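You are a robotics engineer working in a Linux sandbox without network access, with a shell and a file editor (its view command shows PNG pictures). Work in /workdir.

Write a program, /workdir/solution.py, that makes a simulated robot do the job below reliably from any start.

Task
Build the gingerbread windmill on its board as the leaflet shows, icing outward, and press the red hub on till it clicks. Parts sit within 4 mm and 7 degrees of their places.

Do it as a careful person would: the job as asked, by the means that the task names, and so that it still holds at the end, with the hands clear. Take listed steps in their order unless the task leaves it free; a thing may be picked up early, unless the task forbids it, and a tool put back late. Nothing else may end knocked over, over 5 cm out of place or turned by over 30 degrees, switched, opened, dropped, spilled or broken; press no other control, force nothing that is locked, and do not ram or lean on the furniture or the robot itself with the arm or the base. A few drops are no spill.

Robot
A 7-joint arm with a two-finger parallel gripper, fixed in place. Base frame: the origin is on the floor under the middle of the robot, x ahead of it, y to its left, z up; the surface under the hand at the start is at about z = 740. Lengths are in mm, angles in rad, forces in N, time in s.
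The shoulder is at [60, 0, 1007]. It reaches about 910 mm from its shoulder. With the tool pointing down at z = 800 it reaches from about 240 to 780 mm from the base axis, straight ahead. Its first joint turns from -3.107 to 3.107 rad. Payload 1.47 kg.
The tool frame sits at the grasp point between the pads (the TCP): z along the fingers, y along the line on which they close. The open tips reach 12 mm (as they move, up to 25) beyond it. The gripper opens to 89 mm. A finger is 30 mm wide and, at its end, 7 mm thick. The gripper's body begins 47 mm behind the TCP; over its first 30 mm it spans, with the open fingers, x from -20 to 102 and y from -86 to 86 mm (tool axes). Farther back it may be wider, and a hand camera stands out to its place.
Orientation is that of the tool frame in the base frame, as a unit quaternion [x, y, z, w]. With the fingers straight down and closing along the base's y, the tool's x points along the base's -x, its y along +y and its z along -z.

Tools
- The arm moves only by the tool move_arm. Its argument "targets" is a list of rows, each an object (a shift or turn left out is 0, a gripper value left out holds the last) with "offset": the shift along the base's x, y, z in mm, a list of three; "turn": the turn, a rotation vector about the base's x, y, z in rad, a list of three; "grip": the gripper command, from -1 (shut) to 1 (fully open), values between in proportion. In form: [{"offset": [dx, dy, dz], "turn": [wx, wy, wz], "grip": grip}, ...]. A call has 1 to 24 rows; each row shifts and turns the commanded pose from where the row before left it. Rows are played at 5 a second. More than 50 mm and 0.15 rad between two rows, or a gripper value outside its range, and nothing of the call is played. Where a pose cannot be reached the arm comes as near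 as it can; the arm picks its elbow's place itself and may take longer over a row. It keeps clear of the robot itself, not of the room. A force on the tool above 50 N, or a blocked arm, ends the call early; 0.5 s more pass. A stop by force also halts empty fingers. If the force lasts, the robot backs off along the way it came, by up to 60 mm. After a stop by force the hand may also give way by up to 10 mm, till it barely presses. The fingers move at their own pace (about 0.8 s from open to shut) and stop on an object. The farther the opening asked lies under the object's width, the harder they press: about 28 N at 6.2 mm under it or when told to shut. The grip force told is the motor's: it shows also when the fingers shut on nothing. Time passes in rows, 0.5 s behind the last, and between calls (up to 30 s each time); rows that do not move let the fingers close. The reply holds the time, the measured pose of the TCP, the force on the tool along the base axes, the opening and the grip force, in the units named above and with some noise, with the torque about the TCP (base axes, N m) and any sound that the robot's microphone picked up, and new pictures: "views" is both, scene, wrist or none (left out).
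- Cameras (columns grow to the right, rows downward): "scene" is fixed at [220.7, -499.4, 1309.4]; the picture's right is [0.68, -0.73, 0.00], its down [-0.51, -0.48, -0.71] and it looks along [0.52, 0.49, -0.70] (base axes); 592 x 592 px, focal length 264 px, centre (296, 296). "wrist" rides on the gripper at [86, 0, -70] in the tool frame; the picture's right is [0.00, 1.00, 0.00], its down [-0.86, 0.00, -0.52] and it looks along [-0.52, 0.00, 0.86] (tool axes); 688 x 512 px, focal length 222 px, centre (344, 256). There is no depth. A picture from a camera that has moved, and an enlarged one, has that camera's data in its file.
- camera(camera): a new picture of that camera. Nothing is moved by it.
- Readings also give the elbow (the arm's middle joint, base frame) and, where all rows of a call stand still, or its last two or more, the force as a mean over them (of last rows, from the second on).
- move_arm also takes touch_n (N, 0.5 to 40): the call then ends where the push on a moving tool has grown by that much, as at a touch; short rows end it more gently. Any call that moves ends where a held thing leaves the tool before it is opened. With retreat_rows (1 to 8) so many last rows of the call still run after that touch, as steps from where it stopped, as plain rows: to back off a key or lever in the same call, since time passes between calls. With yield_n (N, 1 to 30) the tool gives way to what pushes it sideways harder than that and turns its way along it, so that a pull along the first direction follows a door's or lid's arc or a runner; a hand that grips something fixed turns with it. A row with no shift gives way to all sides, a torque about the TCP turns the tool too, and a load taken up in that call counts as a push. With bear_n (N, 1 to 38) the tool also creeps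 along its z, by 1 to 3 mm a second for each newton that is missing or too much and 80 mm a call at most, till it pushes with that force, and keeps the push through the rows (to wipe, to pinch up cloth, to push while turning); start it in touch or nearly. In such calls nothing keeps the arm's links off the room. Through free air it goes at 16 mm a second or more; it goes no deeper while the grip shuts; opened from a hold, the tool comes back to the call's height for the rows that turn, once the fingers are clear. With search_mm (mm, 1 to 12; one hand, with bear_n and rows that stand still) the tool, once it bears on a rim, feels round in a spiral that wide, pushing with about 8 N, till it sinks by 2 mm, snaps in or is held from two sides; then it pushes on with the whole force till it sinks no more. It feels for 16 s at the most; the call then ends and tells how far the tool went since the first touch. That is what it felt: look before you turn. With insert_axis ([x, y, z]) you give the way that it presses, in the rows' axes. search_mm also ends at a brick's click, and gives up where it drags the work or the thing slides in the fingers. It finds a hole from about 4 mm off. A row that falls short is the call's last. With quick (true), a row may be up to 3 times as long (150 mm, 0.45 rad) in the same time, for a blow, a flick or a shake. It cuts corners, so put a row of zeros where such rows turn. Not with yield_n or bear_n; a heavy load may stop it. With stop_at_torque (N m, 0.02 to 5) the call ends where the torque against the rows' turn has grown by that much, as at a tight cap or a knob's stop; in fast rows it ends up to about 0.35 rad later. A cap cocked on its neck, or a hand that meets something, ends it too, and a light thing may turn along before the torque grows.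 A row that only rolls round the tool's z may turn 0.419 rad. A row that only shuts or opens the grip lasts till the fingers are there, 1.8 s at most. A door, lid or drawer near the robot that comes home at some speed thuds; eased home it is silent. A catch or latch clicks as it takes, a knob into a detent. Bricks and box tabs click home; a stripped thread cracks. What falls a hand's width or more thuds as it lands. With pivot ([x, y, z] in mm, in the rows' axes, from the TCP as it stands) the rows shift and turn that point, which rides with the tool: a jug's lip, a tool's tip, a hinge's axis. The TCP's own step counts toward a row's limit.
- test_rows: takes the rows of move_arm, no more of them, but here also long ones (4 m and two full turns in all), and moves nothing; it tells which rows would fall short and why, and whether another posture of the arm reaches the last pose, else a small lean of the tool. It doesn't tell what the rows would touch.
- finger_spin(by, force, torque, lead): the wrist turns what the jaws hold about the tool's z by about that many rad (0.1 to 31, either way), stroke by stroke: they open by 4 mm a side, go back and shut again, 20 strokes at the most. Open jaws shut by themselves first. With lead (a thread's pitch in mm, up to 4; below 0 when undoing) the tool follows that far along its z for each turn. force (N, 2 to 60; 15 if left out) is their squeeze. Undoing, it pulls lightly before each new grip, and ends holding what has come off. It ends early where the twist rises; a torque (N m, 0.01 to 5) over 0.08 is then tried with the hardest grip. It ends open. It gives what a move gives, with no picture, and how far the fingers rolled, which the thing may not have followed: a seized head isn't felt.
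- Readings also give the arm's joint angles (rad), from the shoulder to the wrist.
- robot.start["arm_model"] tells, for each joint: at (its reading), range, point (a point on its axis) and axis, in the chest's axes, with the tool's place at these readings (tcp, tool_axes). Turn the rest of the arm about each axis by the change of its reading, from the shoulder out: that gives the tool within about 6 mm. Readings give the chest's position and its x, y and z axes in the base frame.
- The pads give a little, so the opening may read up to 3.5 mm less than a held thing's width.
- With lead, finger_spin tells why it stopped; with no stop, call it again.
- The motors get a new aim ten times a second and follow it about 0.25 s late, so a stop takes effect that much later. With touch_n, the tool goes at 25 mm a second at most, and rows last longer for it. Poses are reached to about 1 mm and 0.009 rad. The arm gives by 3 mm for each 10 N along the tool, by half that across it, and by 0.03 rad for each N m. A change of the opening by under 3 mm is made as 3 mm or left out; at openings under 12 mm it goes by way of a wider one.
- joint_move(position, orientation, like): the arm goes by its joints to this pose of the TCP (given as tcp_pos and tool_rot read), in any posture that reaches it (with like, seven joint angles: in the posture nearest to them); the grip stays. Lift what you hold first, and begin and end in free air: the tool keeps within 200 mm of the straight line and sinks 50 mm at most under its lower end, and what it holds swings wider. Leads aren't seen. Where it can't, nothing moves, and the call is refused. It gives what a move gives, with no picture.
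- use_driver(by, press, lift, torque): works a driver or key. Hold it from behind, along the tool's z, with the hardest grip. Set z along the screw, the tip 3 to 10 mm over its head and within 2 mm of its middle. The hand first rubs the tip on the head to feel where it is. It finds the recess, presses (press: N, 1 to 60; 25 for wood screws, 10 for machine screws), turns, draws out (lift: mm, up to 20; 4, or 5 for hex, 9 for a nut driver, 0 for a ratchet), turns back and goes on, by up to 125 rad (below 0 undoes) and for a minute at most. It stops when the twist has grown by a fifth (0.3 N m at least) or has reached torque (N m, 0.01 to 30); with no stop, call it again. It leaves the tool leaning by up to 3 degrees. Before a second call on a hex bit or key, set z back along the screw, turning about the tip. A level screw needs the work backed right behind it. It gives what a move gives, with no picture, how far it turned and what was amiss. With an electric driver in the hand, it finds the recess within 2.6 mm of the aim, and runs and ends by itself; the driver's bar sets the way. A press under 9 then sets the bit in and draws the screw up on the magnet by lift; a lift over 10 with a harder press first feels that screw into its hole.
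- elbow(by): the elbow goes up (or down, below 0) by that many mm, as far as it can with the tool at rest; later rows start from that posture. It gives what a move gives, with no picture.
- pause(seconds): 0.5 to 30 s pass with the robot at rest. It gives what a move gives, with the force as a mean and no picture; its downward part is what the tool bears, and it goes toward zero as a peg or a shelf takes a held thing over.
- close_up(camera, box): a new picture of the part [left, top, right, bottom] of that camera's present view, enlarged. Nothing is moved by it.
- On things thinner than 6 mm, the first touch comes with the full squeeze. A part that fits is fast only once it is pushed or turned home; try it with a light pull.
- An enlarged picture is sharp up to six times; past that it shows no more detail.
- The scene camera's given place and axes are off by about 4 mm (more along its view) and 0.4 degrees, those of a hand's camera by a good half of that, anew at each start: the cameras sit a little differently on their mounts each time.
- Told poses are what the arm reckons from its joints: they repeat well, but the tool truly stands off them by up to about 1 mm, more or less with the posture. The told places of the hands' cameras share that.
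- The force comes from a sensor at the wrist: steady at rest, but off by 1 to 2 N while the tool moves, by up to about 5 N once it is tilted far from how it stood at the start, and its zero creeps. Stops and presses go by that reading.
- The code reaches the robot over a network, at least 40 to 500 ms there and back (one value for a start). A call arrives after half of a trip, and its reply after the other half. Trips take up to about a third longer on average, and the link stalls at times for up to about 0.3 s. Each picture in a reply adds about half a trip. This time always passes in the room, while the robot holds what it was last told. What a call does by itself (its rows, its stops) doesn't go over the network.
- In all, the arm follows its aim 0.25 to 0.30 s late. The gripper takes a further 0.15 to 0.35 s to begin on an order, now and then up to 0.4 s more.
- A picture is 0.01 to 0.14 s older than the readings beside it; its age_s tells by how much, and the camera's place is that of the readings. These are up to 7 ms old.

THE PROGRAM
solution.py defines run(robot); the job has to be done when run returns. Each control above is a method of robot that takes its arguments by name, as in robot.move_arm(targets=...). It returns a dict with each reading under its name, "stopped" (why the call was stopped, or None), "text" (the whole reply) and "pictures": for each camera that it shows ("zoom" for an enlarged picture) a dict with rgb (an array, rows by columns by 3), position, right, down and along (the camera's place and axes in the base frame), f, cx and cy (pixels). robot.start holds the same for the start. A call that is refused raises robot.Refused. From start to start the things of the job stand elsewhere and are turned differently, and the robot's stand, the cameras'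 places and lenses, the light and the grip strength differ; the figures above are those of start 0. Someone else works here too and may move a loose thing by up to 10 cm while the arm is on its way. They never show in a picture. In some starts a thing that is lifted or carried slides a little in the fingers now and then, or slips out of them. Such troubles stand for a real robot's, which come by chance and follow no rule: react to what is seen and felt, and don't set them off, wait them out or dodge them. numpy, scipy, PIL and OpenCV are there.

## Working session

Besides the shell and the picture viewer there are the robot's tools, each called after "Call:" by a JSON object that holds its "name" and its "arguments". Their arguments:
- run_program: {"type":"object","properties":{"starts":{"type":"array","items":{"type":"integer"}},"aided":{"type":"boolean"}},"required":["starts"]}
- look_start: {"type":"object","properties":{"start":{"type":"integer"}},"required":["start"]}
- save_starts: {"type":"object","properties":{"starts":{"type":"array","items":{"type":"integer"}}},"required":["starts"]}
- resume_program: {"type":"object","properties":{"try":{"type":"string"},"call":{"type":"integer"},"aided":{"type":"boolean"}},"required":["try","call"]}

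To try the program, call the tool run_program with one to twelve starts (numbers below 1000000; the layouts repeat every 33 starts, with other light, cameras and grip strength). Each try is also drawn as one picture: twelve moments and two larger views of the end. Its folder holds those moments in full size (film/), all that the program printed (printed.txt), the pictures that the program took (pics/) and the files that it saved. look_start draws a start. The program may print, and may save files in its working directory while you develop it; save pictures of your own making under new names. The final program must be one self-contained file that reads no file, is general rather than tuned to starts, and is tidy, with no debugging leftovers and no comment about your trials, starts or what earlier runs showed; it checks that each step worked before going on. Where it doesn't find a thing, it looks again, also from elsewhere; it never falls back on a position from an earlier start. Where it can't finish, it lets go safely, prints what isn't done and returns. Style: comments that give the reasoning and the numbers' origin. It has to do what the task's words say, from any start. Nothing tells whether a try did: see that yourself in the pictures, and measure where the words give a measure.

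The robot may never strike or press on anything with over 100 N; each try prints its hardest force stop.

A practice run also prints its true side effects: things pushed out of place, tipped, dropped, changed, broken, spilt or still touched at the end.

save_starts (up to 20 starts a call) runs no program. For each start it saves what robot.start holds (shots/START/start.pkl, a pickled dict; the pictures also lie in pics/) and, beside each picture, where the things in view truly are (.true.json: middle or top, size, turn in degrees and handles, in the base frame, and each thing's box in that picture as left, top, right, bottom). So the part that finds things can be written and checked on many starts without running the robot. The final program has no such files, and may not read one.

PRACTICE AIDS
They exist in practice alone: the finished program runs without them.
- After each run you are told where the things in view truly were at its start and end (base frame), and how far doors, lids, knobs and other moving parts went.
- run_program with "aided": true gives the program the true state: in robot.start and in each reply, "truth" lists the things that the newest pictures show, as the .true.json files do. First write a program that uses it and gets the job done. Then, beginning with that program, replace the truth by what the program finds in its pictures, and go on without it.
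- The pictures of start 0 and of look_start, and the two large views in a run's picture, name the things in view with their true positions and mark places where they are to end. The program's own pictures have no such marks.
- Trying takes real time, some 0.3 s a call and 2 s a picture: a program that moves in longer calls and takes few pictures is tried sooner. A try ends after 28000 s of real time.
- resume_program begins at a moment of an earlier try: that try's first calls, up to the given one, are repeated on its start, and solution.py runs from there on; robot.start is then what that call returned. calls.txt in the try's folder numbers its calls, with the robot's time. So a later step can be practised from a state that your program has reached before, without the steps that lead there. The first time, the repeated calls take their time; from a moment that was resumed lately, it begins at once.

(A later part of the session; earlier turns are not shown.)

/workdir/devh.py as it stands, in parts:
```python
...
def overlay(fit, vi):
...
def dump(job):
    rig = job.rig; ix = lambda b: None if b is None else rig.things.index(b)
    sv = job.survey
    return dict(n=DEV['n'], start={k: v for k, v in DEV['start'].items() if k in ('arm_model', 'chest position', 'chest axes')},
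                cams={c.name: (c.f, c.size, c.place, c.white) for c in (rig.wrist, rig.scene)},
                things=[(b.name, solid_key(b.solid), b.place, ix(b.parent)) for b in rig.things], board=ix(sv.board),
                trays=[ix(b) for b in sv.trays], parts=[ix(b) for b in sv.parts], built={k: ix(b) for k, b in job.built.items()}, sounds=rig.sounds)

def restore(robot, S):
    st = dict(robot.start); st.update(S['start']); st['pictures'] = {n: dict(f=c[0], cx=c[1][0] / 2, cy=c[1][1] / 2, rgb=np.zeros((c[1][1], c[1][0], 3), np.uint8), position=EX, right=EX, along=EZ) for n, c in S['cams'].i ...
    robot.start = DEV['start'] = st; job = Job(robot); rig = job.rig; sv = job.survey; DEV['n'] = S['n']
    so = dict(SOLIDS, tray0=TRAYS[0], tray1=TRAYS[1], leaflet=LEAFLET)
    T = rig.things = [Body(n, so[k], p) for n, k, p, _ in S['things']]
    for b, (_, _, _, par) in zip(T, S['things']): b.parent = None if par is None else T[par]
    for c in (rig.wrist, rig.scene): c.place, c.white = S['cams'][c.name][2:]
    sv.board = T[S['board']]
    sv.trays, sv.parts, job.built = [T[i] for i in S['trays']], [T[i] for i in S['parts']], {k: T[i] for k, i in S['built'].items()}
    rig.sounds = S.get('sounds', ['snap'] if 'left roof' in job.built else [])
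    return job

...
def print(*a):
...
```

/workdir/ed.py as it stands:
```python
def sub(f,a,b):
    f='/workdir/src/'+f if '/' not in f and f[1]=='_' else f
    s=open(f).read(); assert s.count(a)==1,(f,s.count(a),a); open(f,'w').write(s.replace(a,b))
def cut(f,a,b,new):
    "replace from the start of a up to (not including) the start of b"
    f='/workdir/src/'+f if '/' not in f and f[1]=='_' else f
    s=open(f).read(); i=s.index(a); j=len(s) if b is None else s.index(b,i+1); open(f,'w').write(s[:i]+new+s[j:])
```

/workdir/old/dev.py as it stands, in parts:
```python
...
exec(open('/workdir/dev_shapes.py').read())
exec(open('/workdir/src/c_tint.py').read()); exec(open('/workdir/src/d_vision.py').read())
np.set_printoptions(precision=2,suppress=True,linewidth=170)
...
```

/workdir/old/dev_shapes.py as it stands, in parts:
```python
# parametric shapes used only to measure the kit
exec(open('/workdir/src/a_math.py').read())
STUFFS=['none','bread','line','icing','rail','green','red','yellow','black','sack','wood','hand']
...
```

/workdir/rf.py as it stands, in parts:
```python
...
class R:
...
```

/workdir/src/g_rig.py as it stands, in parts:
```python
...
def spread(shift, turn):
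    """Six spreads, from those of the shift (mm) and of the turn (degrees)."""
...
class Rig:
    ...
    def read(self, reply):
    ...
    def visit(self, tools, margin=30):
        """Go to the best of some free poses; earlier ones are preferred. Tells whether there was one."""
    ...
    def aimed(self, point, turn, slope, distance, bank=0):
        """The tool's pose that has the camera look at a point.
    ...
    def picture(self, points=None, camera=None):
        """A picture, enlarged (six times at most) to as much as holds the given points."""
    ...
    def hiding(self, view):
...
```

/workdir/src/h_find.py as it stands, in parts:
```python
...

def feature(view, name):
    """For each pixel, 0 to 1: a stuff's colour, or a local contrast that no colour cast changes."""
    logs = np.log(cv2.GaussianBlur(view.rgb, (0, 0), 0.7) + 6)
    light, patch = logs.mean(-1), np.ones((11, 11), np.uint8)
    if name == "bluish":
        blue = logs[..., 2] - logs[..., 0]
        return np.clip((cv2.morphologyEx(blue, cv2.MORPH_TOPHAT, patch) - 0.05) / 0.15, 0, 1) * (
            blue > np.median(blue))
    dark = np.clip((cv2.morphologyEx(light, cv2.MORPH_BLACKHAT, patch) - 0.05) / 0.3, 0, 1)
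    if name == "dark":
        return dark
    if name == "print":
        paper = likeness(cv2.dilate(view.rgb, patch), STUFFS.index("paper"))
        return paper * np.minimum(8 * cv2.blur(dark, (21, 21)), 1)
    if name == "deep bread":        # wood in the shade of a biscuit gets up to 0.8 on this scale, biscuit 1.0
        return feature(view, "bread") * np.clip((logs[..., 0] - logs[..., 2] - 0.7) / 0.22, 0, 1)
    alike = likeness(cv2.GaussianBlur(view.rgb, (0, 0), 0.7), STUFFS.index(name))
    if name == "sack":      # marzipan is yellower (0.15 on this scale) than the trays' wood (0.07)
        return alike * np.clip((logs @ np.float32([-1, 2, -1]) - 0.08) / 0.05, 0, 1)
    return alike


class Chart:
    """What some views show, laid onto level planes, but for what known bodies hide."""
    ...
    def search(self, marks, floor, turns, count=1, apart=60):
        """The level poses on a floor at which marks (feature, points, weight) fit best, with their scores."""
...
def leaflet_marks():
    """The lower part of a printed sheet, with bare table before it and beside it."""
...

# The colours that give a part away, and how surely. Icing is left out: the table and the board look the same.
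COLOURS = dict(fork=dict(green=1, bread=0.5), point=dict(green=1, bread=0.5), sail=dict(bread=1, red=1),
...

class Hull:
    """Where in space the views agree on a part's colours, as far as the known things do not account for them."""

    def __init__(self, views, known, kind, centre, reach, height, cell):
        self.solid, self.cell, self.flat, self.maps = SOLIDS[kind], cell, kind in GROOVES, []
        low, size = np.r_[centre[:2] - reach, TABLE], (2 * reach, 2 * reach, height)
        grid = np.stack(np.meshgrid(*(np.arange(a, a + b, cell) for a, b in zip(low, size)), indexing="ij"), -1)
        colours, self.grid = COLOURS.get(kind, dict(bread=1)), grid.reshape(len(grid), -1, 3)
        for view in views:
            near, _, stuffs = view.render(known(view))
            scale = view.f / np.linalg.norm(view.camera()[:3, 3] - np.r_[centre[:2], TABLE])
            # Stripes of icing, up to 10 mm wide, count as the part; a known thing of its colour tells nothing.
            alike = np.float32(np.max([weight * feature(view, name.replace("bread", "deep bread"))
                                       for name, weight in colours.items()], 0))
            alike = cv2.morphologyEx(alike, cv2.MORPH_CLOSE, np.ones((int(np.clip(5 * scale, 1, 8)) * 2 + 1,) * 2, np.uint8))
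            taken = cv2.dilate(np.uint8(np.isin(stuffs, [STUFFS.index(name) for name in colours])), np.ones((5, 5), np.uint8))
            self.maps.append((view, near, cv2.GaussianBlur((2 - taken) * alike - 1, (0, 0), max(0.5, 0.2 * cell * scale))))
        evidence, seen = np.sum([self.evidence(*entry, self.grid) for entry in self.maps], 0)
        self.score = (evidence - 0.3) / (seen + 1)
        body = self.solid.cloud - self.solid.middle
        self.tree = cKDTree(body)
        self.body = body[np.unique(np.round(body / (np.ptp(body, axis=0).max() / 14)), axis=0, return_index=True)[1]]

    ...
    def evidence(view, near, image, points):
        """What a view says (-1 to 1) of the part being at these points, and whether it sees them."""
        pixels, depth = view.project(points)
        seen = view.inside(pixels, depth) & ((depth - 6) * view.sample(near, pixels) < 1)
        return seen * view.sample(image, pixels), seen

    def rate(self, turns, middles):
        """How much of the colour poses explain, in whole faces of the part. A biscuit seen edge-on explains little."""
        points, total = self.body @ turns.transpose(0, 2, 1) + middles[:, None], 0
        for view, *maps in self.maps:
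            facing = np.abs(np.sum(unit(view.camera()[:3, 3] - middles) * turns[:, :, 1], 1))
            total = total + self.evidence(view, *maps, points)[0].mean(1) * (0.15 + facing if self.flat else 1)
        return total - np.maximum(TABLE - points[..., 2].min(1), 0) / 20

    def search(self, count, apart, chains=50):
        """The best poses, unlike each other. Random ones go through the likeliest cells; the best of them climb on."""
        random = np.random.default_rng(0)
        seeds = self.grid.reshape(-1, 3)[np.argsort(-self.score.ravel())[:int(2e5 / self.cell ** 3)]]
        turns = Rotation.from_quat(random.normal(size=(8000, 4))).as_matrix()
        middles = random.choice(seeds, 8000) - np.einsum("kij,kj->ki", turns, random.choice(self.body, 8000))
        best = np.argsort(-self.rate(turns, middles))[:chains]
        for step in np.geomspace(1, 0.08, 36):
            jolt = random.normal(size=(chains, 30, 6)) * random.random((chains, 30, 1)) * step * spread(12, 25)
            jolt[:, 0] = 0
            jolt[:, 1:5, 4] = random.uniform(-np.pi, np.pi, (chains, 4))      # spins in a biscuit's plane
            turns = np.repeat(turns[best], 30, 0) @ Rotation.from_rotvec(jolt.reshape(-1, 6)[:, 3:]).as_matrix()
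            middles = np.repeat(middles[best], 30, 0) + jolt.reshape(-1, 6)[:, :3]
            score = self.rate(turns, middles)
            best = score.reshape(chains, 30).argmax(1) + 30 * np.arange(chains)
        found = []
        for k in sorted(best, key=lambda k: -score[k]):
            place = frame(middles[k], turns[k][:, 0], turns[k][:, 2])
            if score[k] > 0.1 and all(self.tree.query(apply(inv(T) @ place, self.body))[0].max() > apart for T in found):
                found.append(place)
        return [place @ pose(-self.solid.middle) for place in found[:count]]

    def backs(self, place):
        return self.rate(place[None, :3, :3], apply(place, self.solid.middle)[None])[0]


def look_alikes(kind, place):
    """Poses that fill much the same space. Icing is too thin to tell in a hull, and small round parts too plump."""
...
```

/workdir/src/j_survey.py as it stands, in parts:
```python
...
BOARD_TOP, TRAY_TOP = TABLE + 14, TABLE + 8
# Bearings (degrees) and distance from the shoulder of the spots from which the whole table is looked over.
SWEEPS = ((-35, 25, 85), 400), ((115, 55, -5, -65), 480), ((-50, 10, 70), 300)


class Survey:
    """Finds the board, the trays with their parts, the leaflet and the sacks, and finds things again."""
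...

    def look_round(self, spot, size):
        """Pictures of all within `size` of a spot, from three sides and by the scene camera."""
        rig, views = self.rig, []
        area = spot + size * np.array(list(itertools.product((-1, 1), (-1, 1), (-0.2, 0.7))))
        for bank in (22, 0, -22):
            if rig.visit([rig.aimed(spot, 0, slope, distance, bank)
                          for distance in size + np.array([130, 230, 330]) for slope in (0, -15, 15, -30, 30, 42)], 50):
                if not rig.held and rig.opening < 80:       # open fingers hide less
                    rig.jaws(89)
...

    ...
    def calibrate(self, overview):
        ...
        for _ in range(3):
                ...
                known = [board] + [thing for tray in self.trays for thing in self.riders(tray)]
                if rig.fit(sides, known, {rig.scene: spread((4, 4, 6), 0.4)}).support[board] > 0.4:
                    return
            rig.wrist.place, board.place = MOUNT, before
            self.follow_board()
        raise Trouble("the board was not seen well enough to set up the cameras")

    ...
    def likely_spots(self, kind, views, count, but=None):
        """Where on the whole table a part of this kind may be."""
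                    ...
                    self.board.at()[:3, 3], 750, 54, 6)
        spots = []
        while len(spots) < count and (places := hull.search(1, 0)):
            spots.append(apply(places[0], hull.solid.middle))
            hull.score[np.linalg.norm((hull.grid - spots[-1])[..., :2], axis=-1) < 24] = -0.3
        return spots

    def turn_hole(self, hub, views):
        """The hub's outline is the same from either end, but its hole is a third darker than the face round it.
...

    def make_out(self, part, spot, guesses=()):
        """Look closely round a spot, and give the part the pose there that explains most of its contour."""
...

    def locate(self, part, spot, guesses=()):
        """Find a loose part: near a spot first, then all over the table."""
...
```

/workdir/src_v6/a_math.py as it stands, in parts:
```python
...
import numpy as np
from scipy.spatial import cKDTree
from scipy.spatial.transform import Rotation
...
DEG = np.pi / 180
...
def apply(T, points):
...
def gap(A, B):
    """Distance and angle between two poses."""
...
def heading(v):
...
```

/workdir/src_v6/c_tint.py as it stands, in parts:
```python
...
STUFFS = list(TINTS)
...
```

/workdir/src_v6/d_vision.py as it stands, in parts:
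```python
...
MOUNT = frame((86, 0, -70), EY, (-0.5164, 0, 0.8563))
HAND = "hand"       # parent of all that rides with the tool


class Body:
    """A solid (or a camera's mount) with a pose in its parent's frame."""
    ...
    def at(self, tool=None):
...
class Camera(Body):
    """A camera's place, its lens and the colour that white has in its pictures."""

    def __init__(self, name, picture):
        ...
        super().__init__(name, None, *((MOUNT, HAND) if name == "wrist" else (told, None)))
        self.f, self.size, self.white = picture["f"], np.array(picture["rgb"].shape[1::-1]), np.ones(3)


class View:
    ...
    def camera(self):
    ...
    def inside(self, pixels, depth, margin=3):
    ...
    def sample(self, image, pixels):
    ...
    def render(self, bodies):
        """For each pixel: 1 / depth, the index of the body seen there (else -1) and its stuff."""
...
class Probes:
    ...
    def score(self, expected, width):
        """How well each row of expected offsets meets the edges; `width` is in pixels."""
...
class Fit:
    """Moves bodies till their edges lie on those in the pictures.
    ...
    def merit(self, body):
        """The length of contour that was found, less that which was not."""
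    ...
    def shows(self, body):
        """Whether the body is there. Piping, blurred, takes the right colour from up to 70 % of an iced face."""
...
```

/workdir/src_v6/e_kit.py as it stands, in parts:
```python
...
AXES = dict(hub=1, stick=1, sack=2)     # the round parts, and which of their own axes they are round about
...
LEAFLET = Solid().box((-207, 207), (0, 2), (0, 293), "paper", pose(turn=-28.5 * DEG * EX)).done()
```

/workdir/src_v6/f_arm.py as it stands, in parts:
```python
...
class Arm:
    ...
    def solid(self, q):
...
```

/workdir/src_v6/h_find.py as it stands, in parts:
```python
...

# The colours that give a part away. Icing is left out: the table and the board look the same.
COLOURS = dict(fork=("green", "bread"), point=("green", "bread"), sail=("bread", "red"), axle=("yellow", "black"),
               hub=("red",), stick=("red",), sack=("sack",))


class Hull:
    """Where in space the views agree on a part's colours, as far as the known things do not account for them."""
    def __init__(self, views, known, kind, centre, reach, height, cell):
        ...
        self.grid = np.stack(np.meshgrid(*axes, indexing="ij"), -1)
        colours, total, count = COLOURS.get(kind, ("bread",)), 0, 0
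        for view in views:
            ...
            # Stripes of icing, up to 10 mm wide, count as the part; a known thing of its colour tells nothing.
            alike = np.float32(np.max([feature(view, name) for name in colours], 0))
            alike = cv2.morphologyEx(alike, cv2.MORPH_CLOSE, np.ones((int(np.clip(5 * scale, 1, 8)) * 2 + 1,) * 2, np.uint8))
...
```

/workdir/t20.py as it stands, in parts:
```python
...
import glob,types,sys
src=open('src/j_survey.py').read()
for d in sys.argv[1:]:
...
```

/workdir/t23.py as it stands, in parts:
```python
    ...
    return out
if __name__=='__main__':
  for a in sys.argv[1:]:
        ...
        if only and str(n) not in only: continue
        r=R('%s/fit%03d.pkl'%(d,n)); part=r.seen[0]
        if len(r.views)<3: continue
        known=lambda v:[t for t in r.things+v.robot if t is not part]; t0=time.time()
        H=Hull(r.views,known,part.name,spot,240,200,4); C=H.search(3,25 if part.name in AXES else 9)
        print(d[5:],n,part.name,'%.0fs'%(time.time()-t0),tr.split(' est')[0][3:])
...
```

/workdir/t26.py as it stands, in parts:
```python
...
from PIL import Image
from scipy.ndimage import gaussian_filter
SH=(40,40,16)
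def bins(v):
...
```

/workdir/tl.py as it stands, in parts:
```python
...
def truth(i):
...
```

View /workdir/m2.png

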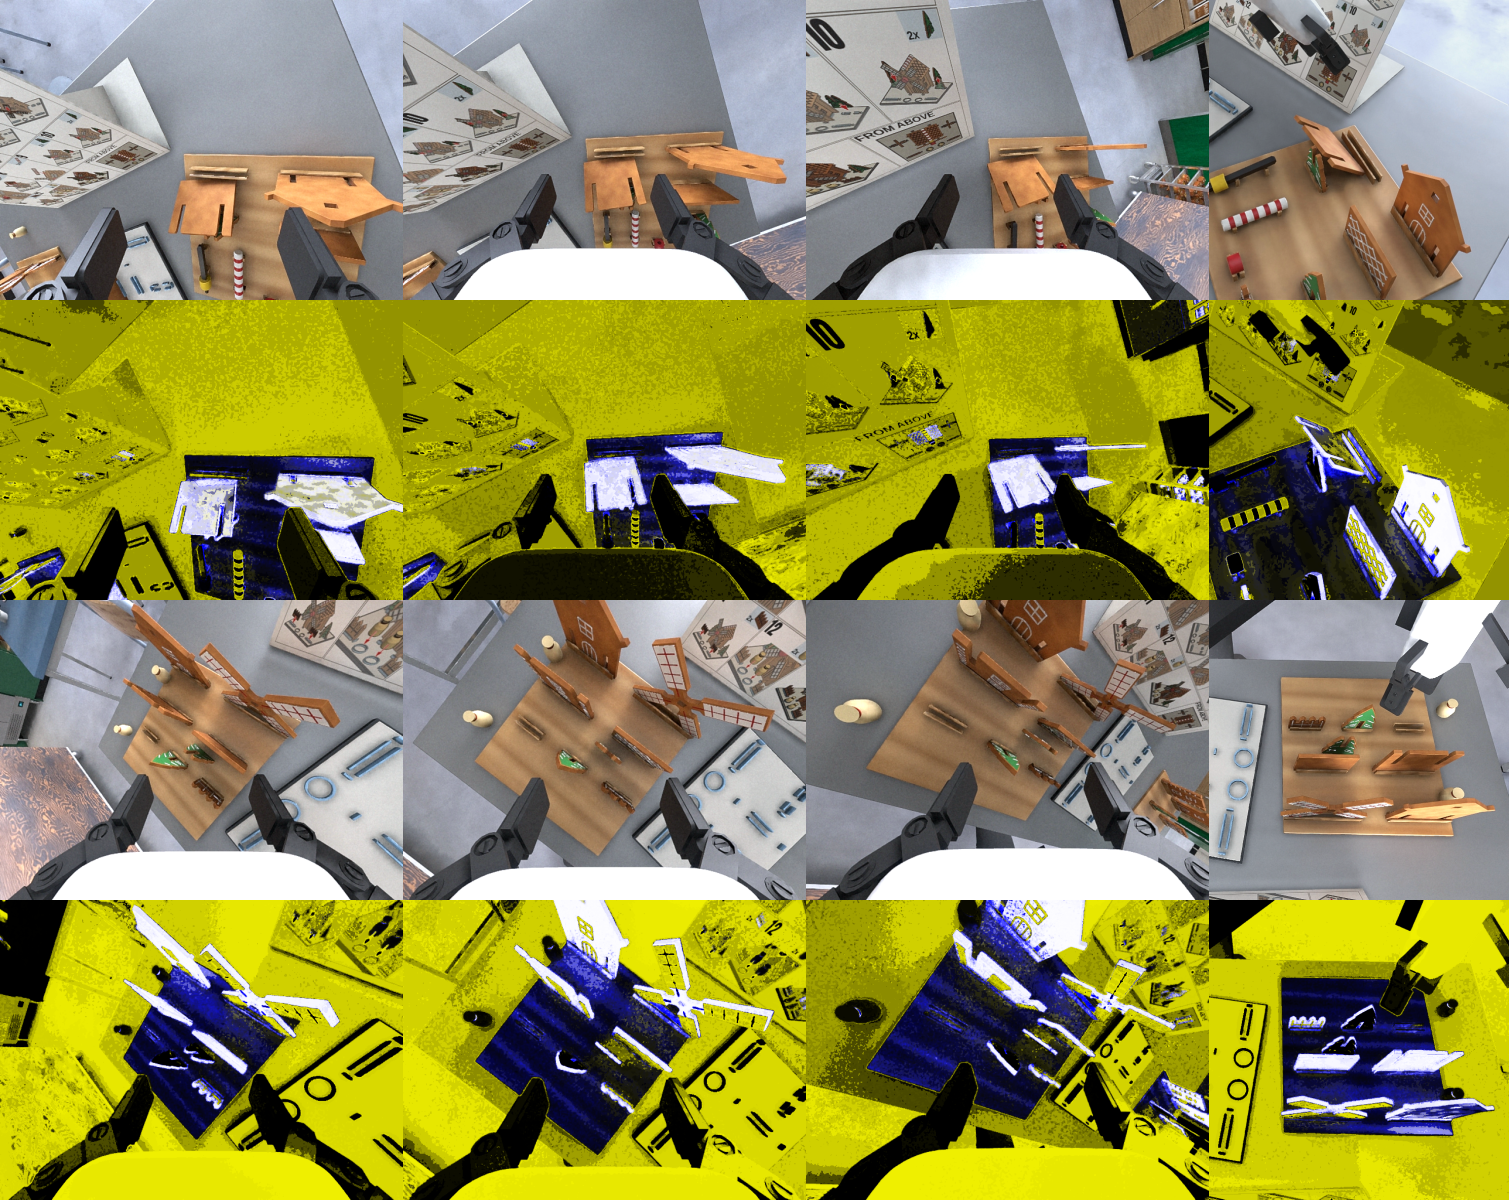

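```bash
cd /workdir && sed -n 1,16p src/a_math.py && python3 - <<'EOF'
from ed import *
sub('h_find.py','''    if name == "deep bread":        # wood in the shade of a biscuit gets up to 0.8 on this scale, biscuit 1.0
        return feature(view, "bread") * np.clip((logs[..., 0] - logs[..., 2] - 0.7) / 0.22, 0, 1)
''','')
sub('h_find.py','''        return alike * np.clip((logs @ np.float32([-1, 2, -1]) - 0.08) / 0.05, 0, 1)
    return alike
''','''        return alike * np.clip((logs @ np.float32([-1, 2, -1]) - 0.08) / 0.05, 0, 1)
    return alike * view.mount.not_wood[shades(view)] if name == "bread" else alike
''')
sub('h_find.py','''def feature(view, name):''','''def shades(view):
    """For each pixel, the number of its cell in a table of tints and brightness."""
    red, green, blue = np.log(cv2.GaussianBlur(view.rgb, (0, 0), 0.7) + 6).transpose(2, 0, 1)
    cells = (red - green + 1) / 0.06, (green - blue + 0.5) / 0.06, (red - 2.7) / 0.2
    return np.ravel_multi_index(np.int32(cells), SHADES, "clip")


def learn_wood(views, things):
    """Biscuits cast their colour on the wood near them, so a camera learns in this light which shades are whose."""
    counts = np.full((2, np.prod(SHADES)), 1e-6)
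    for view in views:
        stuffs, cells = view.render(things + view.robot)[2], shades(view)
        for count, name in zip(counts, ("bread", "wood")):
            within = cv2.erode(np.uint8(stuffs == STUFFS.index(name)), np.ones((3, 3), np.uint8)) > 0
            count += np.bincount(cells[within], minlength=len(count))
    bread, wood = (gaussian_filter((count / count.sum()).reshape(SHADES), 0.7).ravel() for count in counts)
    views[0].mount.not_wood = np.float32((bread + 1e-4) / (bread + wood + 1e-4))


def feature(view, name):''')
sub('h_find.py','''            alike = np.float32(np.max([weight * feature(view, name.replace("bread", "deep bread"))
                                       for name, weight in colours.items()], 0))
''','''            alike = np.float32(np.max([weight * feature(view, name) for name, weight in colours.items()], 0))
''')
sub('d_vision.py','''HAND = "hand"       # parent of all that rides with the tool
''','''HAND = "hand"       # parent of all that rides with the tool
SHADES = (40, 40, 16)       # cells in a table of colours
''')
sub('d_vision.py','''"""A camera's place, its lens and the colour that white has in its pictures."""''','''"""A camera's place and lens, the colour that white has in its pictures, and the shades that wood has not."""''')
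sub('d_vision.py','''np.array(picture["rgb"].shape[1::-1]), np.ones(3)
''','''np.array(picture["rgb"].shape[1::-1]), np.ones(3)
        self.not_wood = np.ones(np.prod(SHADES), np.float32)
''')
sub('a_math.py','from scipy.spatial import cKDTree','from scipy.ndimage import gaussian_filter\nfrom scipy.spatial import cKDTree')
sub('j_survey.py','''spread((4, 4, 6), 0.4)}).support[board] > 0.4:
                    return
''','''spread((4, 4, 6), 0.4)}).support[board] > 0.4:
                    learn_wood(overview + views, rig.things)
                    learn_wood(sides, rig.things)
                    return
''')
s=open('devh.py').read()
s=s.replace("cams={c.name: (c.f, c.size, c.place, c.white)","wood={c.name: np.float16(c.not_wood) for c in (rig.wrist, rig.scene)}, cams={c.name: (c.f, c.size, c.place, c.white)")
s=s.replace("    sv.board = T[S['board']]","    for c in (rig.wrist, rig.scene): c.not_wood = np.float32(S.get('wood', {}).get(c.name, c.not_wood))\n    sv.board = T[S['board']]")
open('devh.py','w').write(s)
s=open('t23.py').read()
s=s.replace("if __name__","""@functools.lru_cache(None)
def wood(d):
    V=collections.defaultdict(dict); out={}
    for f in sorted(glob.glob(d+'/fit*.pkl'))[:12]:
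        r=R(f)
        if len(r.things)>=15:
            things=r.things
            for v in r.views: V[v.mount.name][v.rgb.sum()]=v
    for k in V:
        vs=list(V[k].values()); learn_wood(vs,things); out[k]=vs[0].mount.not_wood
    return out
def load(d,n):
    r=R('%s/fit%03d.pkl'%(d,n))
    for v in r.views: v.mount.not_wood=wood(d).get(v.mount.name,wood(d)['wrist'])
    return r
if __name__""").replace("r=R('%s/fit%03d.pkl'%(d,n)); part=r.seen[0]\n        if len","r=load(d,n); part=r.seen[0]\n        if len").replace("spot,240,200,4)","spot,int(os.environ.get('RE',240)),200,4)")
open('t23.py','w').write(s)
EOF
python3 t23.py 041_start0 034_start11 > a.txt & python3 t23.py 041_start3 028_start5:131 > b.txt; wait; cat a.txt b.txt
```

```text
import collections
import contextlib
import functools
import itertools

import cv2
import numpy as np
from scipy.spatial import cKDTree
from scipy.spatial.transform import Rotation

# ------------------------------------------------------------------ geometry
# Poses are 4 x 4 matrices; lengths are in mm and angles in rad.

EX, EY, EZ = np.eye(3)
DEG = np.pi / 180

041_start0 16 wall 8s TRUE [473.0, 479.0, 798.0] [110.0, 7.0, 100.0] yaw -90.0 tilt 0 [748.0, 848.0]
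   1.00 [472. 480. 803.] -> moved 4.4 1deg [471. 479. 799.] sup 0.81/1819 c0.87 backs 0.96
041_start0 44 wall 8s TRUE [571.0, -282.0, 787.0] [110.0, 7.0, 100.0] yaw -108.0 tilt 44 [748.0, 825.0]
   1.95 [ 568. -281.  784.] -> moved 4.1 1deg [ 570. -281.  787.] sup 0.80/2075 c0.82 backs 1.72
041_start0 96 gable 4s TRUE [501.0, 363.0, 823.0] [133.0, 7.0, 150.0] yaw -90.0 tilt 0 [748.0, 898.0]
   0.86 [504. 359. 825.] -> moved 5.1 3deg [500. 363. 825.] sup 0.84/1767 c0.88 backs 0.47
041_start0 116 gable 3s TRUE [704.0, -109.0, 793.0] [133.0, 7.0, 150.0] yaw 119.0 tilt 130 [708.0, 877.0]
   1.36 [ 703. -108.  796.] -> moved 1.8 2deg [ 703. -110.  795.] sup 0.86/2398 c0.88 backs 1.11
041_start0 345 gable 4s TRUE [532.0, -479.0, 810.0] [133.0, 7.0, 150.0] yaw 64.0 tilt 141 [710.0, 910.0]
   1.44 [ 529. -477.  806.] -> moved 5.1 1deg [ 532. -477.  810.] sup 0.72/2320 c0.85 backs 1.12
   1.19 [ 537. -475.  812.] -> moved 5.4 7deg [ 533. -477.  810.] sup 0.70/2302 c0.85 backs 1.14
   1.17 [ 526. -484.  821.] -> moved 7.3 4deg [ 525. -490.  818.] sup 0.37/2521 c0.79 backs 0.97
034_start11 25 wall 8s 
   1.68 [503. 282. 769.] -> moved 18.2 18deg [495. 286. 785.] sup 0.85/3718 c0.82 backs 1.55
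041_start3 27 fork 8s TRUE [146.0, 612.0, 784.0] [60.0, 7.0, 72.0] yaw -47.0 tilt 0 [748.0, 820.0]
   0.60 [-164.  797.  910.] -> moved 9.6 8deg [-163.  802.  902.] sup 0.10/724 c0.56 backs 0.36
   0.59 [-148.  792.  920.] -> moved 9.9 8deg [-143.  798.  913.] sup 0.10/630 c0.68 backs 0.28
   0.58 [-132.  783.  915.] -> moved 10.2 6deg [-131.  776.  908.] sup 0.11/740 c0.62 backs 0.32
041_start3 62 fork 8s TRUE [470.0, 482.0, 790.0] [60.0, 7.0, 72.0] yaw 37.0 tilt 0 [754.0, 826.0]
   1.14 [528. 220. 749.] -> moved 7.8 12deg [536. 217. 749.] sup 0.58/2498 c0.70 backs 0.65
   1.05 [235. 430. 936.] -> moved 9.8 7deg [230. 422. 938.] sup 0.08/677 c0.75 backs 0.82
   1.05 [259. 416. 938.] -> moved 11.2 9deg [255. 407. 943.] sup 0.08/627 c0.75 backs 0.76
041_start3 82 fence 6s TRUE [549.0, 15.0, 769.0] [66.0, 7.0, 43.0] yaw -53.0 tilt 0 [748.0, 791.0]
   0.75 [546.  14. 765.] -> moved 4.3 3deg [548.  14. 769.] sup 0.80/1135 c0.71 backs 0.69
041_start3 87 fence 7s TRUE [152.0, 534.0, 769.0] [66.0, 7.0, 43.0] yaw -46.0 tilt 0 [748.0, 791.0]
   0.90 [151. 534. 765.] -> moved 3.4 1deg [152. 534. 768.] sup 0.88/1127 c0.74 backs 0.80
028_start5 131 point 6s 
```

```bash
cd /workdir && python3 - <<'EOF'
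from ed import *
cut('h_find.py','# The colours that give a part away','class Hull','''# The colours that give a part away. Icing is left out: the table and the board look the same.
COLOURS = dict(fork=("green", "bread"), point=("green", "bread"), sail=("bread", "red"), axle=("yellow", "black"),
               hub=("red",), stick=("red",), sack=("sack",))


''')
sub('h_find.py','COLOURS.get(kind, dict(bread=1))','COLOURS.get(kind, ("bread",))')
sub('h_find.py','np.max([weight * feature(view, name) for name, weight in colours.items()], 0)','np.max([feature(view, name) for name in colours], 0)')
sub('h_find.py','''        return seen * view.sample(image, pixels), seen''','''        return seen * view.sample(image, pixels) - 0.25 * ~inside, seen''')
sub('h_find.py','''        seen = view.inside(pixels, depth) & ((depth - 6)''','''        inside = view.inside(pixels, depth)
        seen = inside & ((depth - 6)''')
EOF
RE=120 python3 t23.py 041_start3 028_start5:131 034_start11 > a.txt & python3 t23.py 041_start3 028_start5:131 > b.txt; wait; cat a.txt b.txt
```

```text
041_start3 27 fork 8s TRUE [146.0, 612.0, 784.0] [60.0, 7.0, 72.0] yaw -47.0 tilt 0 [748.0, 820.0]
   0.47 [145. 610. 779.] -> moved 5.4 3deg [147. 612. 783.] sup 0.62/1593 c0.66 backs 0.29
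   0.31 [153. 610. 795.] -> moved 13.3 7deg [147. 612. 784.] sup 0.62/1595 c0.66 backs 0.28
   0.26 [152. 603. 768.] -> moved 4.2 5deg [155. 603. 770.] sup 0.36/1532 c0.48 backs 0.09
041_start3 62 fork 8s TRUE [470.0, 482.0, 790.0] [60.0, 7.0, 72.0] yaw 37.0 tilt 0 [754.0, 826.0]
   1.49 [544. 222. 748.] -> moved 10.0 7deg [536. 217. 750.] sup 0.58/2537 c0.70 backs 1.14
   1.40 [528. 220. 748.] -> moved 7.7 9deg [536. 217. 749.] sup 0.58/2509 c0.70 backs 1.10
   1.31 [541. 224. 750.] -> moved 5.2 3deg [544. 220. 748.] sup 0.24/2457 c0.50 backs 0.87
041_start3 82 fence 6s TRUE [549.0, 15.0, 769.0] [66.0, 7.0, 43.0] yaw -53.0 tilt 0 [748.0, 791.0]
   0.75 [547.  14. 766.] -> moved 3.1 3deg [548.  14. 769.] sup 0.80/1135 c0.71 backs 0.69
041_start3 87 fence 6s TRUE [152.0, 534.0, 769.0] [66.0, 7.0, 43.0] yaw -46.0 tilt 0 [748.0, 791.0]
   0.91 [152. 535. 762.] -> moved 6.4 8deg [152. 533. 768.] sup 0.87/1260 c0.74 backs 0.81
028_start5 131 point 6s 
   0.50 [506. 297. 788.] -> moved 6.7 3deg [508. 297. 794.] sup 0.71/1201 c0.68 backs 0.33
   0.42 [509. 294. 796.] -> moved 3.5 6deg [508. 297. 794.] sup 0.71/1204 c0.68 backs 0.33
   0.37 [502. 272. 777.] -> moved 3.1 1deg [505. 273. 777.] sup 0.39/1263 c0.51 backs 0.25
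034_start11 25 wall 8s 
   1.68 [503. 282. 769.] -> moved 18.2 18deg [495. 286. 785.] sup 0.85/3718 c0.82 backs 1.55
041_start3 27 fork 8s TRUE [146.0, 612.0, 784.0] [60.0, 7.0, 72.0] yaw -47.0 tilt 0 [748.0, 820.0]
   0.47 [144. 610. 776.] -> moved 7.4 2deg [147. 612. 783.] sup 0.62/1595 c0.66 backs 0.29
   0.27 [-120.  777.  914.] -> moved 8.3 6deg [-120.  772.  908.] sup 0.10/693 c0.47 backs 0.08
   0.27 [-129.  782.  912.] -> moved 9.2 4deg [-128.  776.  905.] sup 0.10/683 c0.47 backs 0.10
041_start3 62 fork 8s TRUE [470.0, 482.0, 790.0] [60.0, 7.0, 72.0] yaw 37.0 tilt 0 [754.0, 826.0]
   1.50 [544. 222. 749.] -> moved 10.1 9deg [536. 217. 750.] sup 0.58/2547 c0.70 backs 1.14
   1.40 [529. 219. 748.] -> moved 6.8 9deg [536. 217. 749.] sup 0.58/2509 c0.70 backs 1.10
   1.35 [536. 211. 750.] -> moved 5.7 10deg [536. 217. 750.] sup 0.57/2524 c0.70 backs 1.16
041_start3 82 fence 6s TRUE [549.0, 15.0, 769.0] [66.0, 7.0, 43.0] yaw -53.0 tilt 0 [748.0, 791.0]
   0.75 [547.  14. 766.] -> moved 3.0 4deg [548.  14. 769.] sup 0.80/1135 c0.71 backs 0.69
041_start3 87 fence 6s TRUE [152.0, 534.0, 769.0] [66.0, 7.0, 43.0] yaw -46.0 tilt 0 [748.0, 791.0]
   0.90 [151. 534. 765.] -> moved 3.5 1deg [152. 534. 768.] sup 0.88/1128 c0.74 backs 0.81
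028_start5 131 point 6s 
   0.37 [502. 272. 777.] -> moved 4.1 2deg [505. 275. 776.] sup 0.40/1280 c0.51 backs 0.24
   0.36 [506. 301. 777.] -> moved 4.2 2deg [509. 301. 780.] sup 0.41/1588 c0.54 backs 0.22
```

```bash
cd /workdir && python3 - <<'EOF'
from ed import *
cut('j_survey.py','    def make_out(self','    def locate(self','''    def best_pose(self, part, views, spot, guesses):
        """Give a part the pose round a spot that explains most of its contour. Tells how much; 0 if there is none."""
        rig, found, before = self.rig, [], part.place
        for reach in (120, 240):
            hull = Hull(views, lambda view: [t for t in rig.hiding(view) if t is not part], part.name, spot, reach, 200, 4)
            batches = [look_alikes(part.name, place) for place in hull.search(4, 25 if part.name in AXES else 9)]
            for batch in batches[:1] + [guesses] * (reach < 240) + batches[1:]:
                for part.place in batch:
                    if rig.fit(views, [part], {part: spread(4, 8)}).support[part] > 0.3:
                        fit = rig.fit(views, [part], {part: spread(2, 4)})
                        if fit.shows(part) and fit.length[part] > 60 and hull.backs(part.place) > 0.1:
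                            found.append((fit.merit(part), fit.support[part], part.place))
                if any(support > PLAIN for _, support, _ in found):
                    break
            if found:
                break
        _, support, part.place = max(found, key=lambda f: f[0], default=(0, 0, before))
        return support

    def make_out(self, part, spot, guesses=()):
        """Look for a part round a spot; where it does not show plainly, again from nearer and from other sides."""
        views = self.look_round(np.r_[spot[:2], TRAY_TOP], 150)
        support = self.best_pose(part, views, spot, guesses)
        if 0 < support <= PLAIN:
            spot = apply(part.place, part.solid.middle)
            views += self.look_round(spot, 40 + np.ptp(part.solid.corners, axis=0).max() / 2, ((10, 38), (-35, 0), (10, -38)))
            support = self.best_pose(part, views, spot, [part.place])
        if support and part.name == "hub":
            self.turn_hole(part, views)
        return support > 0

''')
sub('j_survey.py','''SWEEPS = ((-35, 25, 85), 400), ((115, 55, -5, -65), 480), ((-50, 10, 70), 300)
''','''SWEEPS = ((-35, 25, 85), 400), ((115, 55, -5, -65), 480), ((-50, 10, 70), 300)
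PLAIN = 0.7         # a wrong pose explains no more than some 0.6 of a part's contour
''')
cut('j_survey.py','    def look_round(self','                if not rig.held and','''    def look_round(self, spot, size, sides=((0, 22), (0, 0), (0, -22))):
        """Pictures of all within `size` of a spot, from some sides (slope and bank) and by the scene camera."""
        rig, views = self.rig, []
        area = spot + size * np.array(list(itertools.product((-1, 1), (-1, 1), (-0.2, 0.7))))
        for slope, bank in sides:
            if rig.visit([rig.aimed(spot, 0, slope + lean, distance, bank)
                          for distance in size + np.array([130, 230, 330]) for lean in (0, -15, 15, -30, 30, 42)], 50):
''')
sub('h_find.py','''    def backs(self, place):
''','''    def backs(self, place):
        """The same for one pose of the part; about 0 where it would only hide in a known thing."""
''')
EOF
cat > t27.py <<'EOF'
# sack finding on the overview pictures, new Hull
from t23 import *
import types
for d in sys.argv[1:]:
    d='runs/'+d; r=None
    for f in sorted(glob.glob(d+'/fit*.pkl'))[:14]:
        x=R(f)
        if x.seen[0].name=='tray' and len(x.things)>=19: r=x
    things=[t for t in r.things if t.name!='sack']; t0=time.time()
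    sv=types.SimpleNamespace(rig=types.SimpleNamespace(hiding=lambda v:things+v.robot),board=r.by['board'])
    S=Survey.likely_spots(sv,'sack',r.views,2)
    from tl import truth
    print(d,len(r.views),np.round(S).tolist(),'%.0fs'%(time.time()-t0),'old',[t.at()[:2,3].round().tolist() for t in r.things if t.name=='sack'])
EOF
grep -n "hull.score\[" src/j_survey.py; python3 t27.py 041_start0 041_start3 036_start35 036_start41 > a.txt 2>&1 & python3 t27.py 036_start55 036_start58 035_start9 035_start20 > b.txt 2>&1; wait; cat a.txt b.txt
```

```text
176:            hull.score[np.linalg.norm((hull.grid - spots[-1])[..., :2], axis=-1) < 24] = -0.3
runs/041_start0 1 [[328.0, 414.0, 772.0], [329.0, 415.0, 772.0]] 3s old [[673.0, 410.0], [253.0, 220.0]]
runs/041_start3 10 [[-73.0, 702.0, 759.0], [-73.0, 701.0, 760.0]] 19s old []
runs/036_start35 10 [[50.0, 532.0, 768.0], [51.0, 532.0, 768.0]] 19s old []
runs/036_start41 10 [[120.0, 455.0, 760.0], [119.0, 455.0, 760.0]] 19s old []
runs/036_start55 7 [[432.0, 161.0, 763.0], [432.0, 161.0, 763.0]] 13s old [[434.0, 161.0], [722.0, 122.0]]
runs/036_start58 10 [[360.0, 392.0, 760.0], [102.0, 450.0, 759.0]] 18s old []
runs/035_start9 10 [[22.0, 463.0, 761.0], [-76.0, 712.0, 757.0]] 19s old []
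runs/035_start20 3 [[669.0, 393.0, 762.0], [416.0, 245.0, 801.0]] 6s old [[670.0, 395.0], [286.0, 363.0]]
```

```bash
cd /workdir && python3 - <<'EOF'
from ed import *
sub('j_survey.py','''        spots = []
        while len(spots) < count and (places := hull.search(1, 0)):
            spots.append(apply(places[0], hull.solid.middle))
            hull.score[np.linalg.norm((hull.grid - spots[-1])[..., :2], axis=-1) < 24] = -0.3
        return spots
''','''        spots = []
        while len(spots) < count and (places := hull.search(1, 0)):
            spots.append(apply(places[0], hull.solid.middle))
            hull.forget(places[0])
        return spots
''')
sub('h_find.py','''        evidence, seen = np.sum([self.evidence(*entry, self.grid) for entry in self.maps], 0)
        self.score = (evidence - 0.3) / (seen + 1)
''','')
sub('h_find.py','''        random = np.random.default_rng(0)
        seeds = self.grid.reshape(-1, 3)[np.argsort(-self.score.ravel())[:int(2e5 / self.cell ** 3)]]
''','''        random = np.random.default_rng(0)
        evidence = sum(self.evidence(*entry, self.grid) for entry in self.maps)
        seeds = self.grid.reshape(-1, 3)[np.argsort(-evidence.ravel())[:int(2e5 / self.cell ** 3)]]
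''')
sub('h_find.py','''        """What a view says (-1 to 1) of the part being at these points, and whether it sees them."""''','''        """What a view says (-1 to 1) of the part being at these points: nothing if they are hidden."""''')
sub('h_find.py''',''' - 0.25 * ~inside, seen''',''' - 0.25 * ~inside''')
sub('h_find.py','self.evidence(view, *maps, points)[0].mean(1)','self.evidence(view, *maps, points).mean(1)')
sub('h_find.py','''    def backs(self''','''    def forget(self, place):
        """Strike out the colour that a part in this pose accounts for."""
        for view, _, image in self.maps:
            covered = cv2.dilate(np.uint8(view.render([Body("part", self.solid, place)])[1] == 0), np.ones((7, 7), np.uint8))
            np.minimum(image, 0, image, where=covered > 0)

    def backs(self''')
s=open('t27.py').read()
s=s.replace("""        if x.seen[0].name=='tray' and len(x.things)>=19: r=x""","""        if x.seen[0].name=='tray' and len(x.views)>=3: r=x""").replace("[:14]","[:30]")
s=s.replace("""'old',[t.at()[:2,3].round().tolist() for t in r.things if t.name=='sack'])""","""'true',[t['centre'] for t in truth(int(d.split('start')[1])%33) if 'sack' in t['name']],[t.name for t in r.things if t.name=='leaflet'])""")
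open('t27.py','w').write(s)
EOF
python3 t27.py 041_start0 041_start3 036_start35 036_start41 > a.txt 2>&1 & python3 t27.py 036_start55 036_start58 035_start9 035_start20 > b.txt 2>&1; wait; cat a.txt b.txt
```

```text
runs/041_start0 3 [[258.0, 224.0, 766.0], [676.0, 407.0, 765.0]] 7s true [[680.0, 412.0, 759.0], [255.0, 220.0, 759.0]] ['leaflet']
runs/041_start3 10 [[-72.0, 702.0, 760.0], [74.0, 799.0, 769.0]] 19s true [[-77.0, 703.0, 759.0], [72.0, 803.0, 767.0]] ['leaflet']
runs/036_start35 10 [[50.0, 531.0, 766.0], [295.0, 298.0, 765.0]] 19s true [[47.0, 530.0, 767.0], [291.0, 297.0, 759.0]] []
runs/036_start41 10 [[122.0, 455.0, 761.0], [-38.0, 521.0, 761.0]] 18s true [[-45.0, 520.0, 759.0], [118.0, 459.0, 759.0]] []
runs/036_start55 7 [[432.0, 161.0, 763.0], [714.0, 121.0, 761.0]] 14s true [[721.0, 123.0, 754.0], [431.0, 160.0, 767.0]] ['leaflet']
runs/036_start58 10 [[358.0, 390.0, 761.0], [103.0, 447.0, 761.0]] 20s true [[355.0, 394.0, 759.0], [100.0, 453.0, 759.0]] []
runs/035_start9 10 [[22.0, 459.0, 761.0], [-77.0, 708.0, 761.0]] 19s true [[-80.0, 713.0, 759.0], [14.0, 461.0, 754.0]] []
runs/035_start20 3 [[669.0, 393.0, 763.0], [418.0, 244.0, 800.0]] 6s true [[673.0, 395.0, 759.0], [285.0, 356.0, 754.0]] ['leaflet']
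```

```bash
cd /workdir && python3 - <<'EOF'
from PIL import Image
ims=[Image.open('shots/%d/pics/000_scene.png'%i).resize((480,480)) for i in (2,8,25,9)]
m=Image.new('RGB',(1920,480))
for k,i in enumerate(ims): m.paste(i,(480*k,0))
m.save('m.png')
EOF
grep -h "leaflet" runs/036_start35/printed.txt runs/036_start41/printed.txt runs/035_start9/printed.txt | cut -c1-140 | head -20
```

```text
  fit4 #11 leaflet[-25.8 16.0 -0.7 0.0 -0.0 -2.8] | sup leaflet 0.20/1638 c0.94 0.6s
  fit8 #23 leaflet[-14.0 -6.0 1.2 -0.0 0.0 -2.4] | sup leaflet 0.40/3180 c0.95 1.2s
  fit9 #23 leaflet[-27.7 22.0 0.2 -0.0 0.0 -4.4] | sup leaflet 0.18/2869 c0.95 1.2s
  fit10 #23 leaflet[-1.0 -1.6 -0.4 0.0 -0.0 -2.8] | sup leaflet 0.15/2871 c0.94 1.2s
  fit14 #32 leaflet[-3.4 -9.0 1.7 0.0 0.0 -2.5] | sup leaflet 0.40/4147 c0.95 1.8s
  fit15 #32 leaflet[-24.4 19.5 2.2 0.0 -0.0 -4.8] | sup leaflet 0.21/3980 c0.96 1.8s
```

View /workdir/m.png

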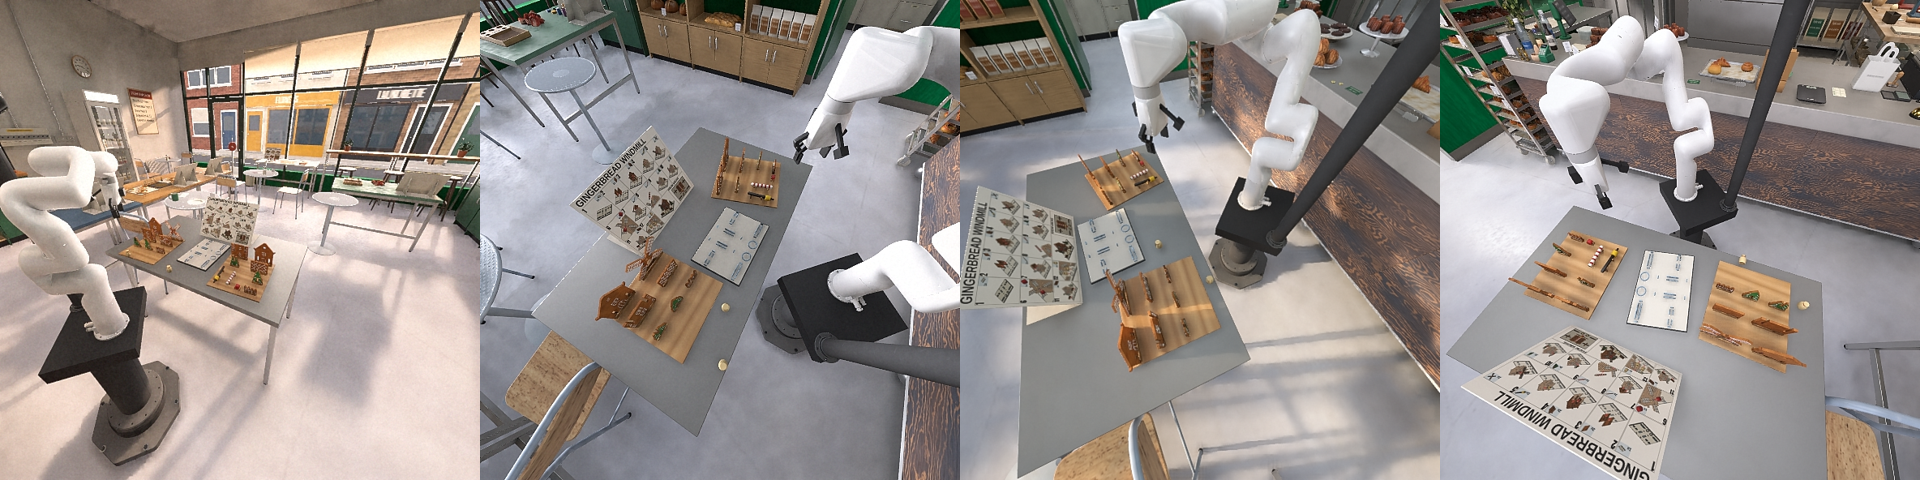

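```bash
cd /workdir && awk '/^class Chart/,/^def board_marks/' src/h_find.py; cat > t28.py <<'EOF'
from t23 import *
from PIL import Image
rows=[]; L=pickle.load(open('leaflets.pkl','rb'))
for d in sys.argv[1:]:
    i=int(d.split('start')[1])%33; d='runs/'+d; r=None
    for f in sorted(glob.glob(d+'/fit*.pkl'))[:30]:
        x=R(f)
        if x.seen[0].name=='tray' and len(x.views)>=3: r=x
    things=[t for t in r.things if t.name!='leaflet']; hid=lambda v:things+v.robot; B=r.by['board'].at()
    chart=Chart(r.views,hid,B[:3,3],750,8); print(d,len(r.views),'known',i in L and (L[i][:2,3].round(),round(heading(L[i][:3,0])/DEG)))
    best=None
    for score,place in chart.search(leaflet_marks(),TRAY_TOP,72,3,150):
        lf=Body('leaflet',LEAFLET,place); f=Fit(r.views,[lf],{lf:spread((15,10,1),(0,0,3))},hid)
        print('  %.2f'%score,place[:2,3].round(),round(heading(place[:3,0])/DEG),'gap %.0f'%gap(place,B)[0],'->',lf.place[:2,3].round(),'sup %.2f/%d c%.2f'%(f.support[lf],f.length[lf],f.cover[lf]))
        best=best or f
    ks=np.argsort([-sum(len(p.edge) for p in best.probes if p.view is v) for v in r.views])[:4]
    rows.append(np.hstack([cv2.resize(overlay(best,k,1),(460,342),interpolation=cv2.INTER_AREA) for k in ks]))
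w=max(r.shape[1] for r in rows)
Image.fromarray(np.vstack([np.pad(r,((0,0),(0,w-r.shape[1]),(0,0))) for r in rows])).save('m2.png')
EOF
python3 t28.py 036_start35 036_start41 036_start58 035_start9
```

```text
class Chart:
    """What some views show, laid onto level planes, but for what known bodies hide."""

    def __init__(self, views, known, centre, reach, cell):
        self.views, self.cell = views, cell
        steps = np.arange(-reach, reach + 1, cell)
        self.grid = np.stack(np.meshgrid(centre[0] + steps, centre[1] + steps, [0.0]), -1)[:, :, 0]
        self.clear = [np.float32(view.render(known(view))[1] < 0) for view in views]
        self.features, self.layers = {}, {}

    def layer(self, name, z):
        if name not in self.features:
            self.features[name] = [np.float32(feature(view, name)) for view in self.views]
        if (name, z) not in self.layers:
            total, weight = 0, 0
            for view, image, clear in zip(self.views, self.features[name], self.clear):
                pixels, depth = view.project(self.grid + EZ * z)
                blur = max(0.5, 0.5 * self.cell * view.f / np.median(np.abs(depth)))
                both = view.sample(cv2.GaussianBlur(np.dstack([image * clear, clear]), (0, 0), blur), pixels)
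                both *= view.inside(pixels, depth)[..., None]
                total, weight = total + both[..., 0], weight + both[..., 1]
            self.layers[name, z] = np.float32(total / np.maximum(weight, 0.5))
        return self.layers[name, z]

    def search(self, marks, floor, turns, count=1, apart=60):
        """The level poses on a floor at which marks (feature, points, weight) fit best, with their scores."""
        size = int(max(np.linalg.norm(points[:, :2], axis=1).max() for _, points, _ in marks) / self.cell) + 2
        best, best_yaw = np.full((2,) + self.grid.shape[:2], -np.inf)
        for yaw in np.arange(turns) * 2 * np.pi / turns:
            kernels = collections.defaultdict(lambda: np.zeros((2 * size + 1,) * 2, np.float32))
            for name, points, weight in marks:
                x, y, z = np.round(apply(pose(turn=EZ * yaw), points) / self.cell / (1, 1, 3)).astype(int).T
                for height in np.unique(z):
                    here = z == height
                    np.add.at(kernels[name, floor + 3 * self.cell * height], (y[here] + size, x[here] + size),
                              weight / len(points))
            score = sum(cv2.filter2D(self.layer(*key), -1, kernel, borderType=cv2.BORDER_CONSTANT)
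                        for key, kernel in kernels.items())
            best_yaw[score > best] = yaw
            best = np.maximum(best, score)
        found = []
        for _ in range(count):
            at = np.unravel_index(best.argmax(), best.shape)
            found.append((best[at], pose(self.grid[at] + EZ * floor, EZ * best_yaw[at])))
            best[np.linalg.norm(self.grid - self.grid[at], axis=-1) < apart] = -np.inf
        return found


def patch(x, y, z=0, step=8):
    """Points all over a level rectangle."""
    return np.array(list(itertools.product(*(np.linspace(a, b, 1 + int((b - a) / step)) for a, b in (x, y)), [z])))


def rim(x, y, z=0):
    """Points round a level rectangle of these half sizes."""
    return np.vstack([patch((-x, x), (s * y, s * y), z, 4) for s in (1, -1)]
                     + [patch((s * x, s * x), (-y, y), z, 4) for s in (1, -1)])


def board_marks():
runs/036_start35 10 known (array([649., 491.]), -45)
  0.60 [654. 453.] -20 gap 144 -> [684. 470.] sup 0.18/3610 c0.93
  0.50 [550. 621.] -80 gap 213 -> [573. 624.] sup 0.23/3300 c0.94
  0.50 [518. 389.] -80 gap 23 -> [512. 391.] sup 0.18/5745 c0.79
runs/036_start41 10 known (array([550., 577.]), -44)
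  0.68 [535. 517.] -30 gap 241 -> [541. 541.] sup 0.18/4025 c0.91
  0.60 [-169. -395.] -5 gap 916 -> [-175. -408.] sup 0.38/1123 c0.84
  0.56 [-393.  277.] -95 gap 754 -> [-377.  276.] sup 0.22/1943 c0.85
runs/036_start58 10 known (array([620., 556.]), -43)
  0.62 [649. 488.] -35 gap 94 -> [648. 464.] sup 0.27/3669 c0.93
  0.59 [521. 608.] -85 gap 151 -> [546. 630.] sup 0.17/3469 c0.94
  0.48 [-175.  200.] -90 gap 779 -> [-143.  187.] sup 0.26/2548 c0.70
runs/035_start9 10 known (array([574., 559.]), -44)
  0.59 [542. 515.] -30 gap 200 -> [513. 509.] sup 0.30/4227 c0.94
  0.47 [-378.  315.] -95 gap 750 -> [-385.  297.] sup 0.18/1961 c0.85
  0.45 [430. 627.] -85 gap 213 -> [462. 643.] sup 0.17/3578 c0.95
```

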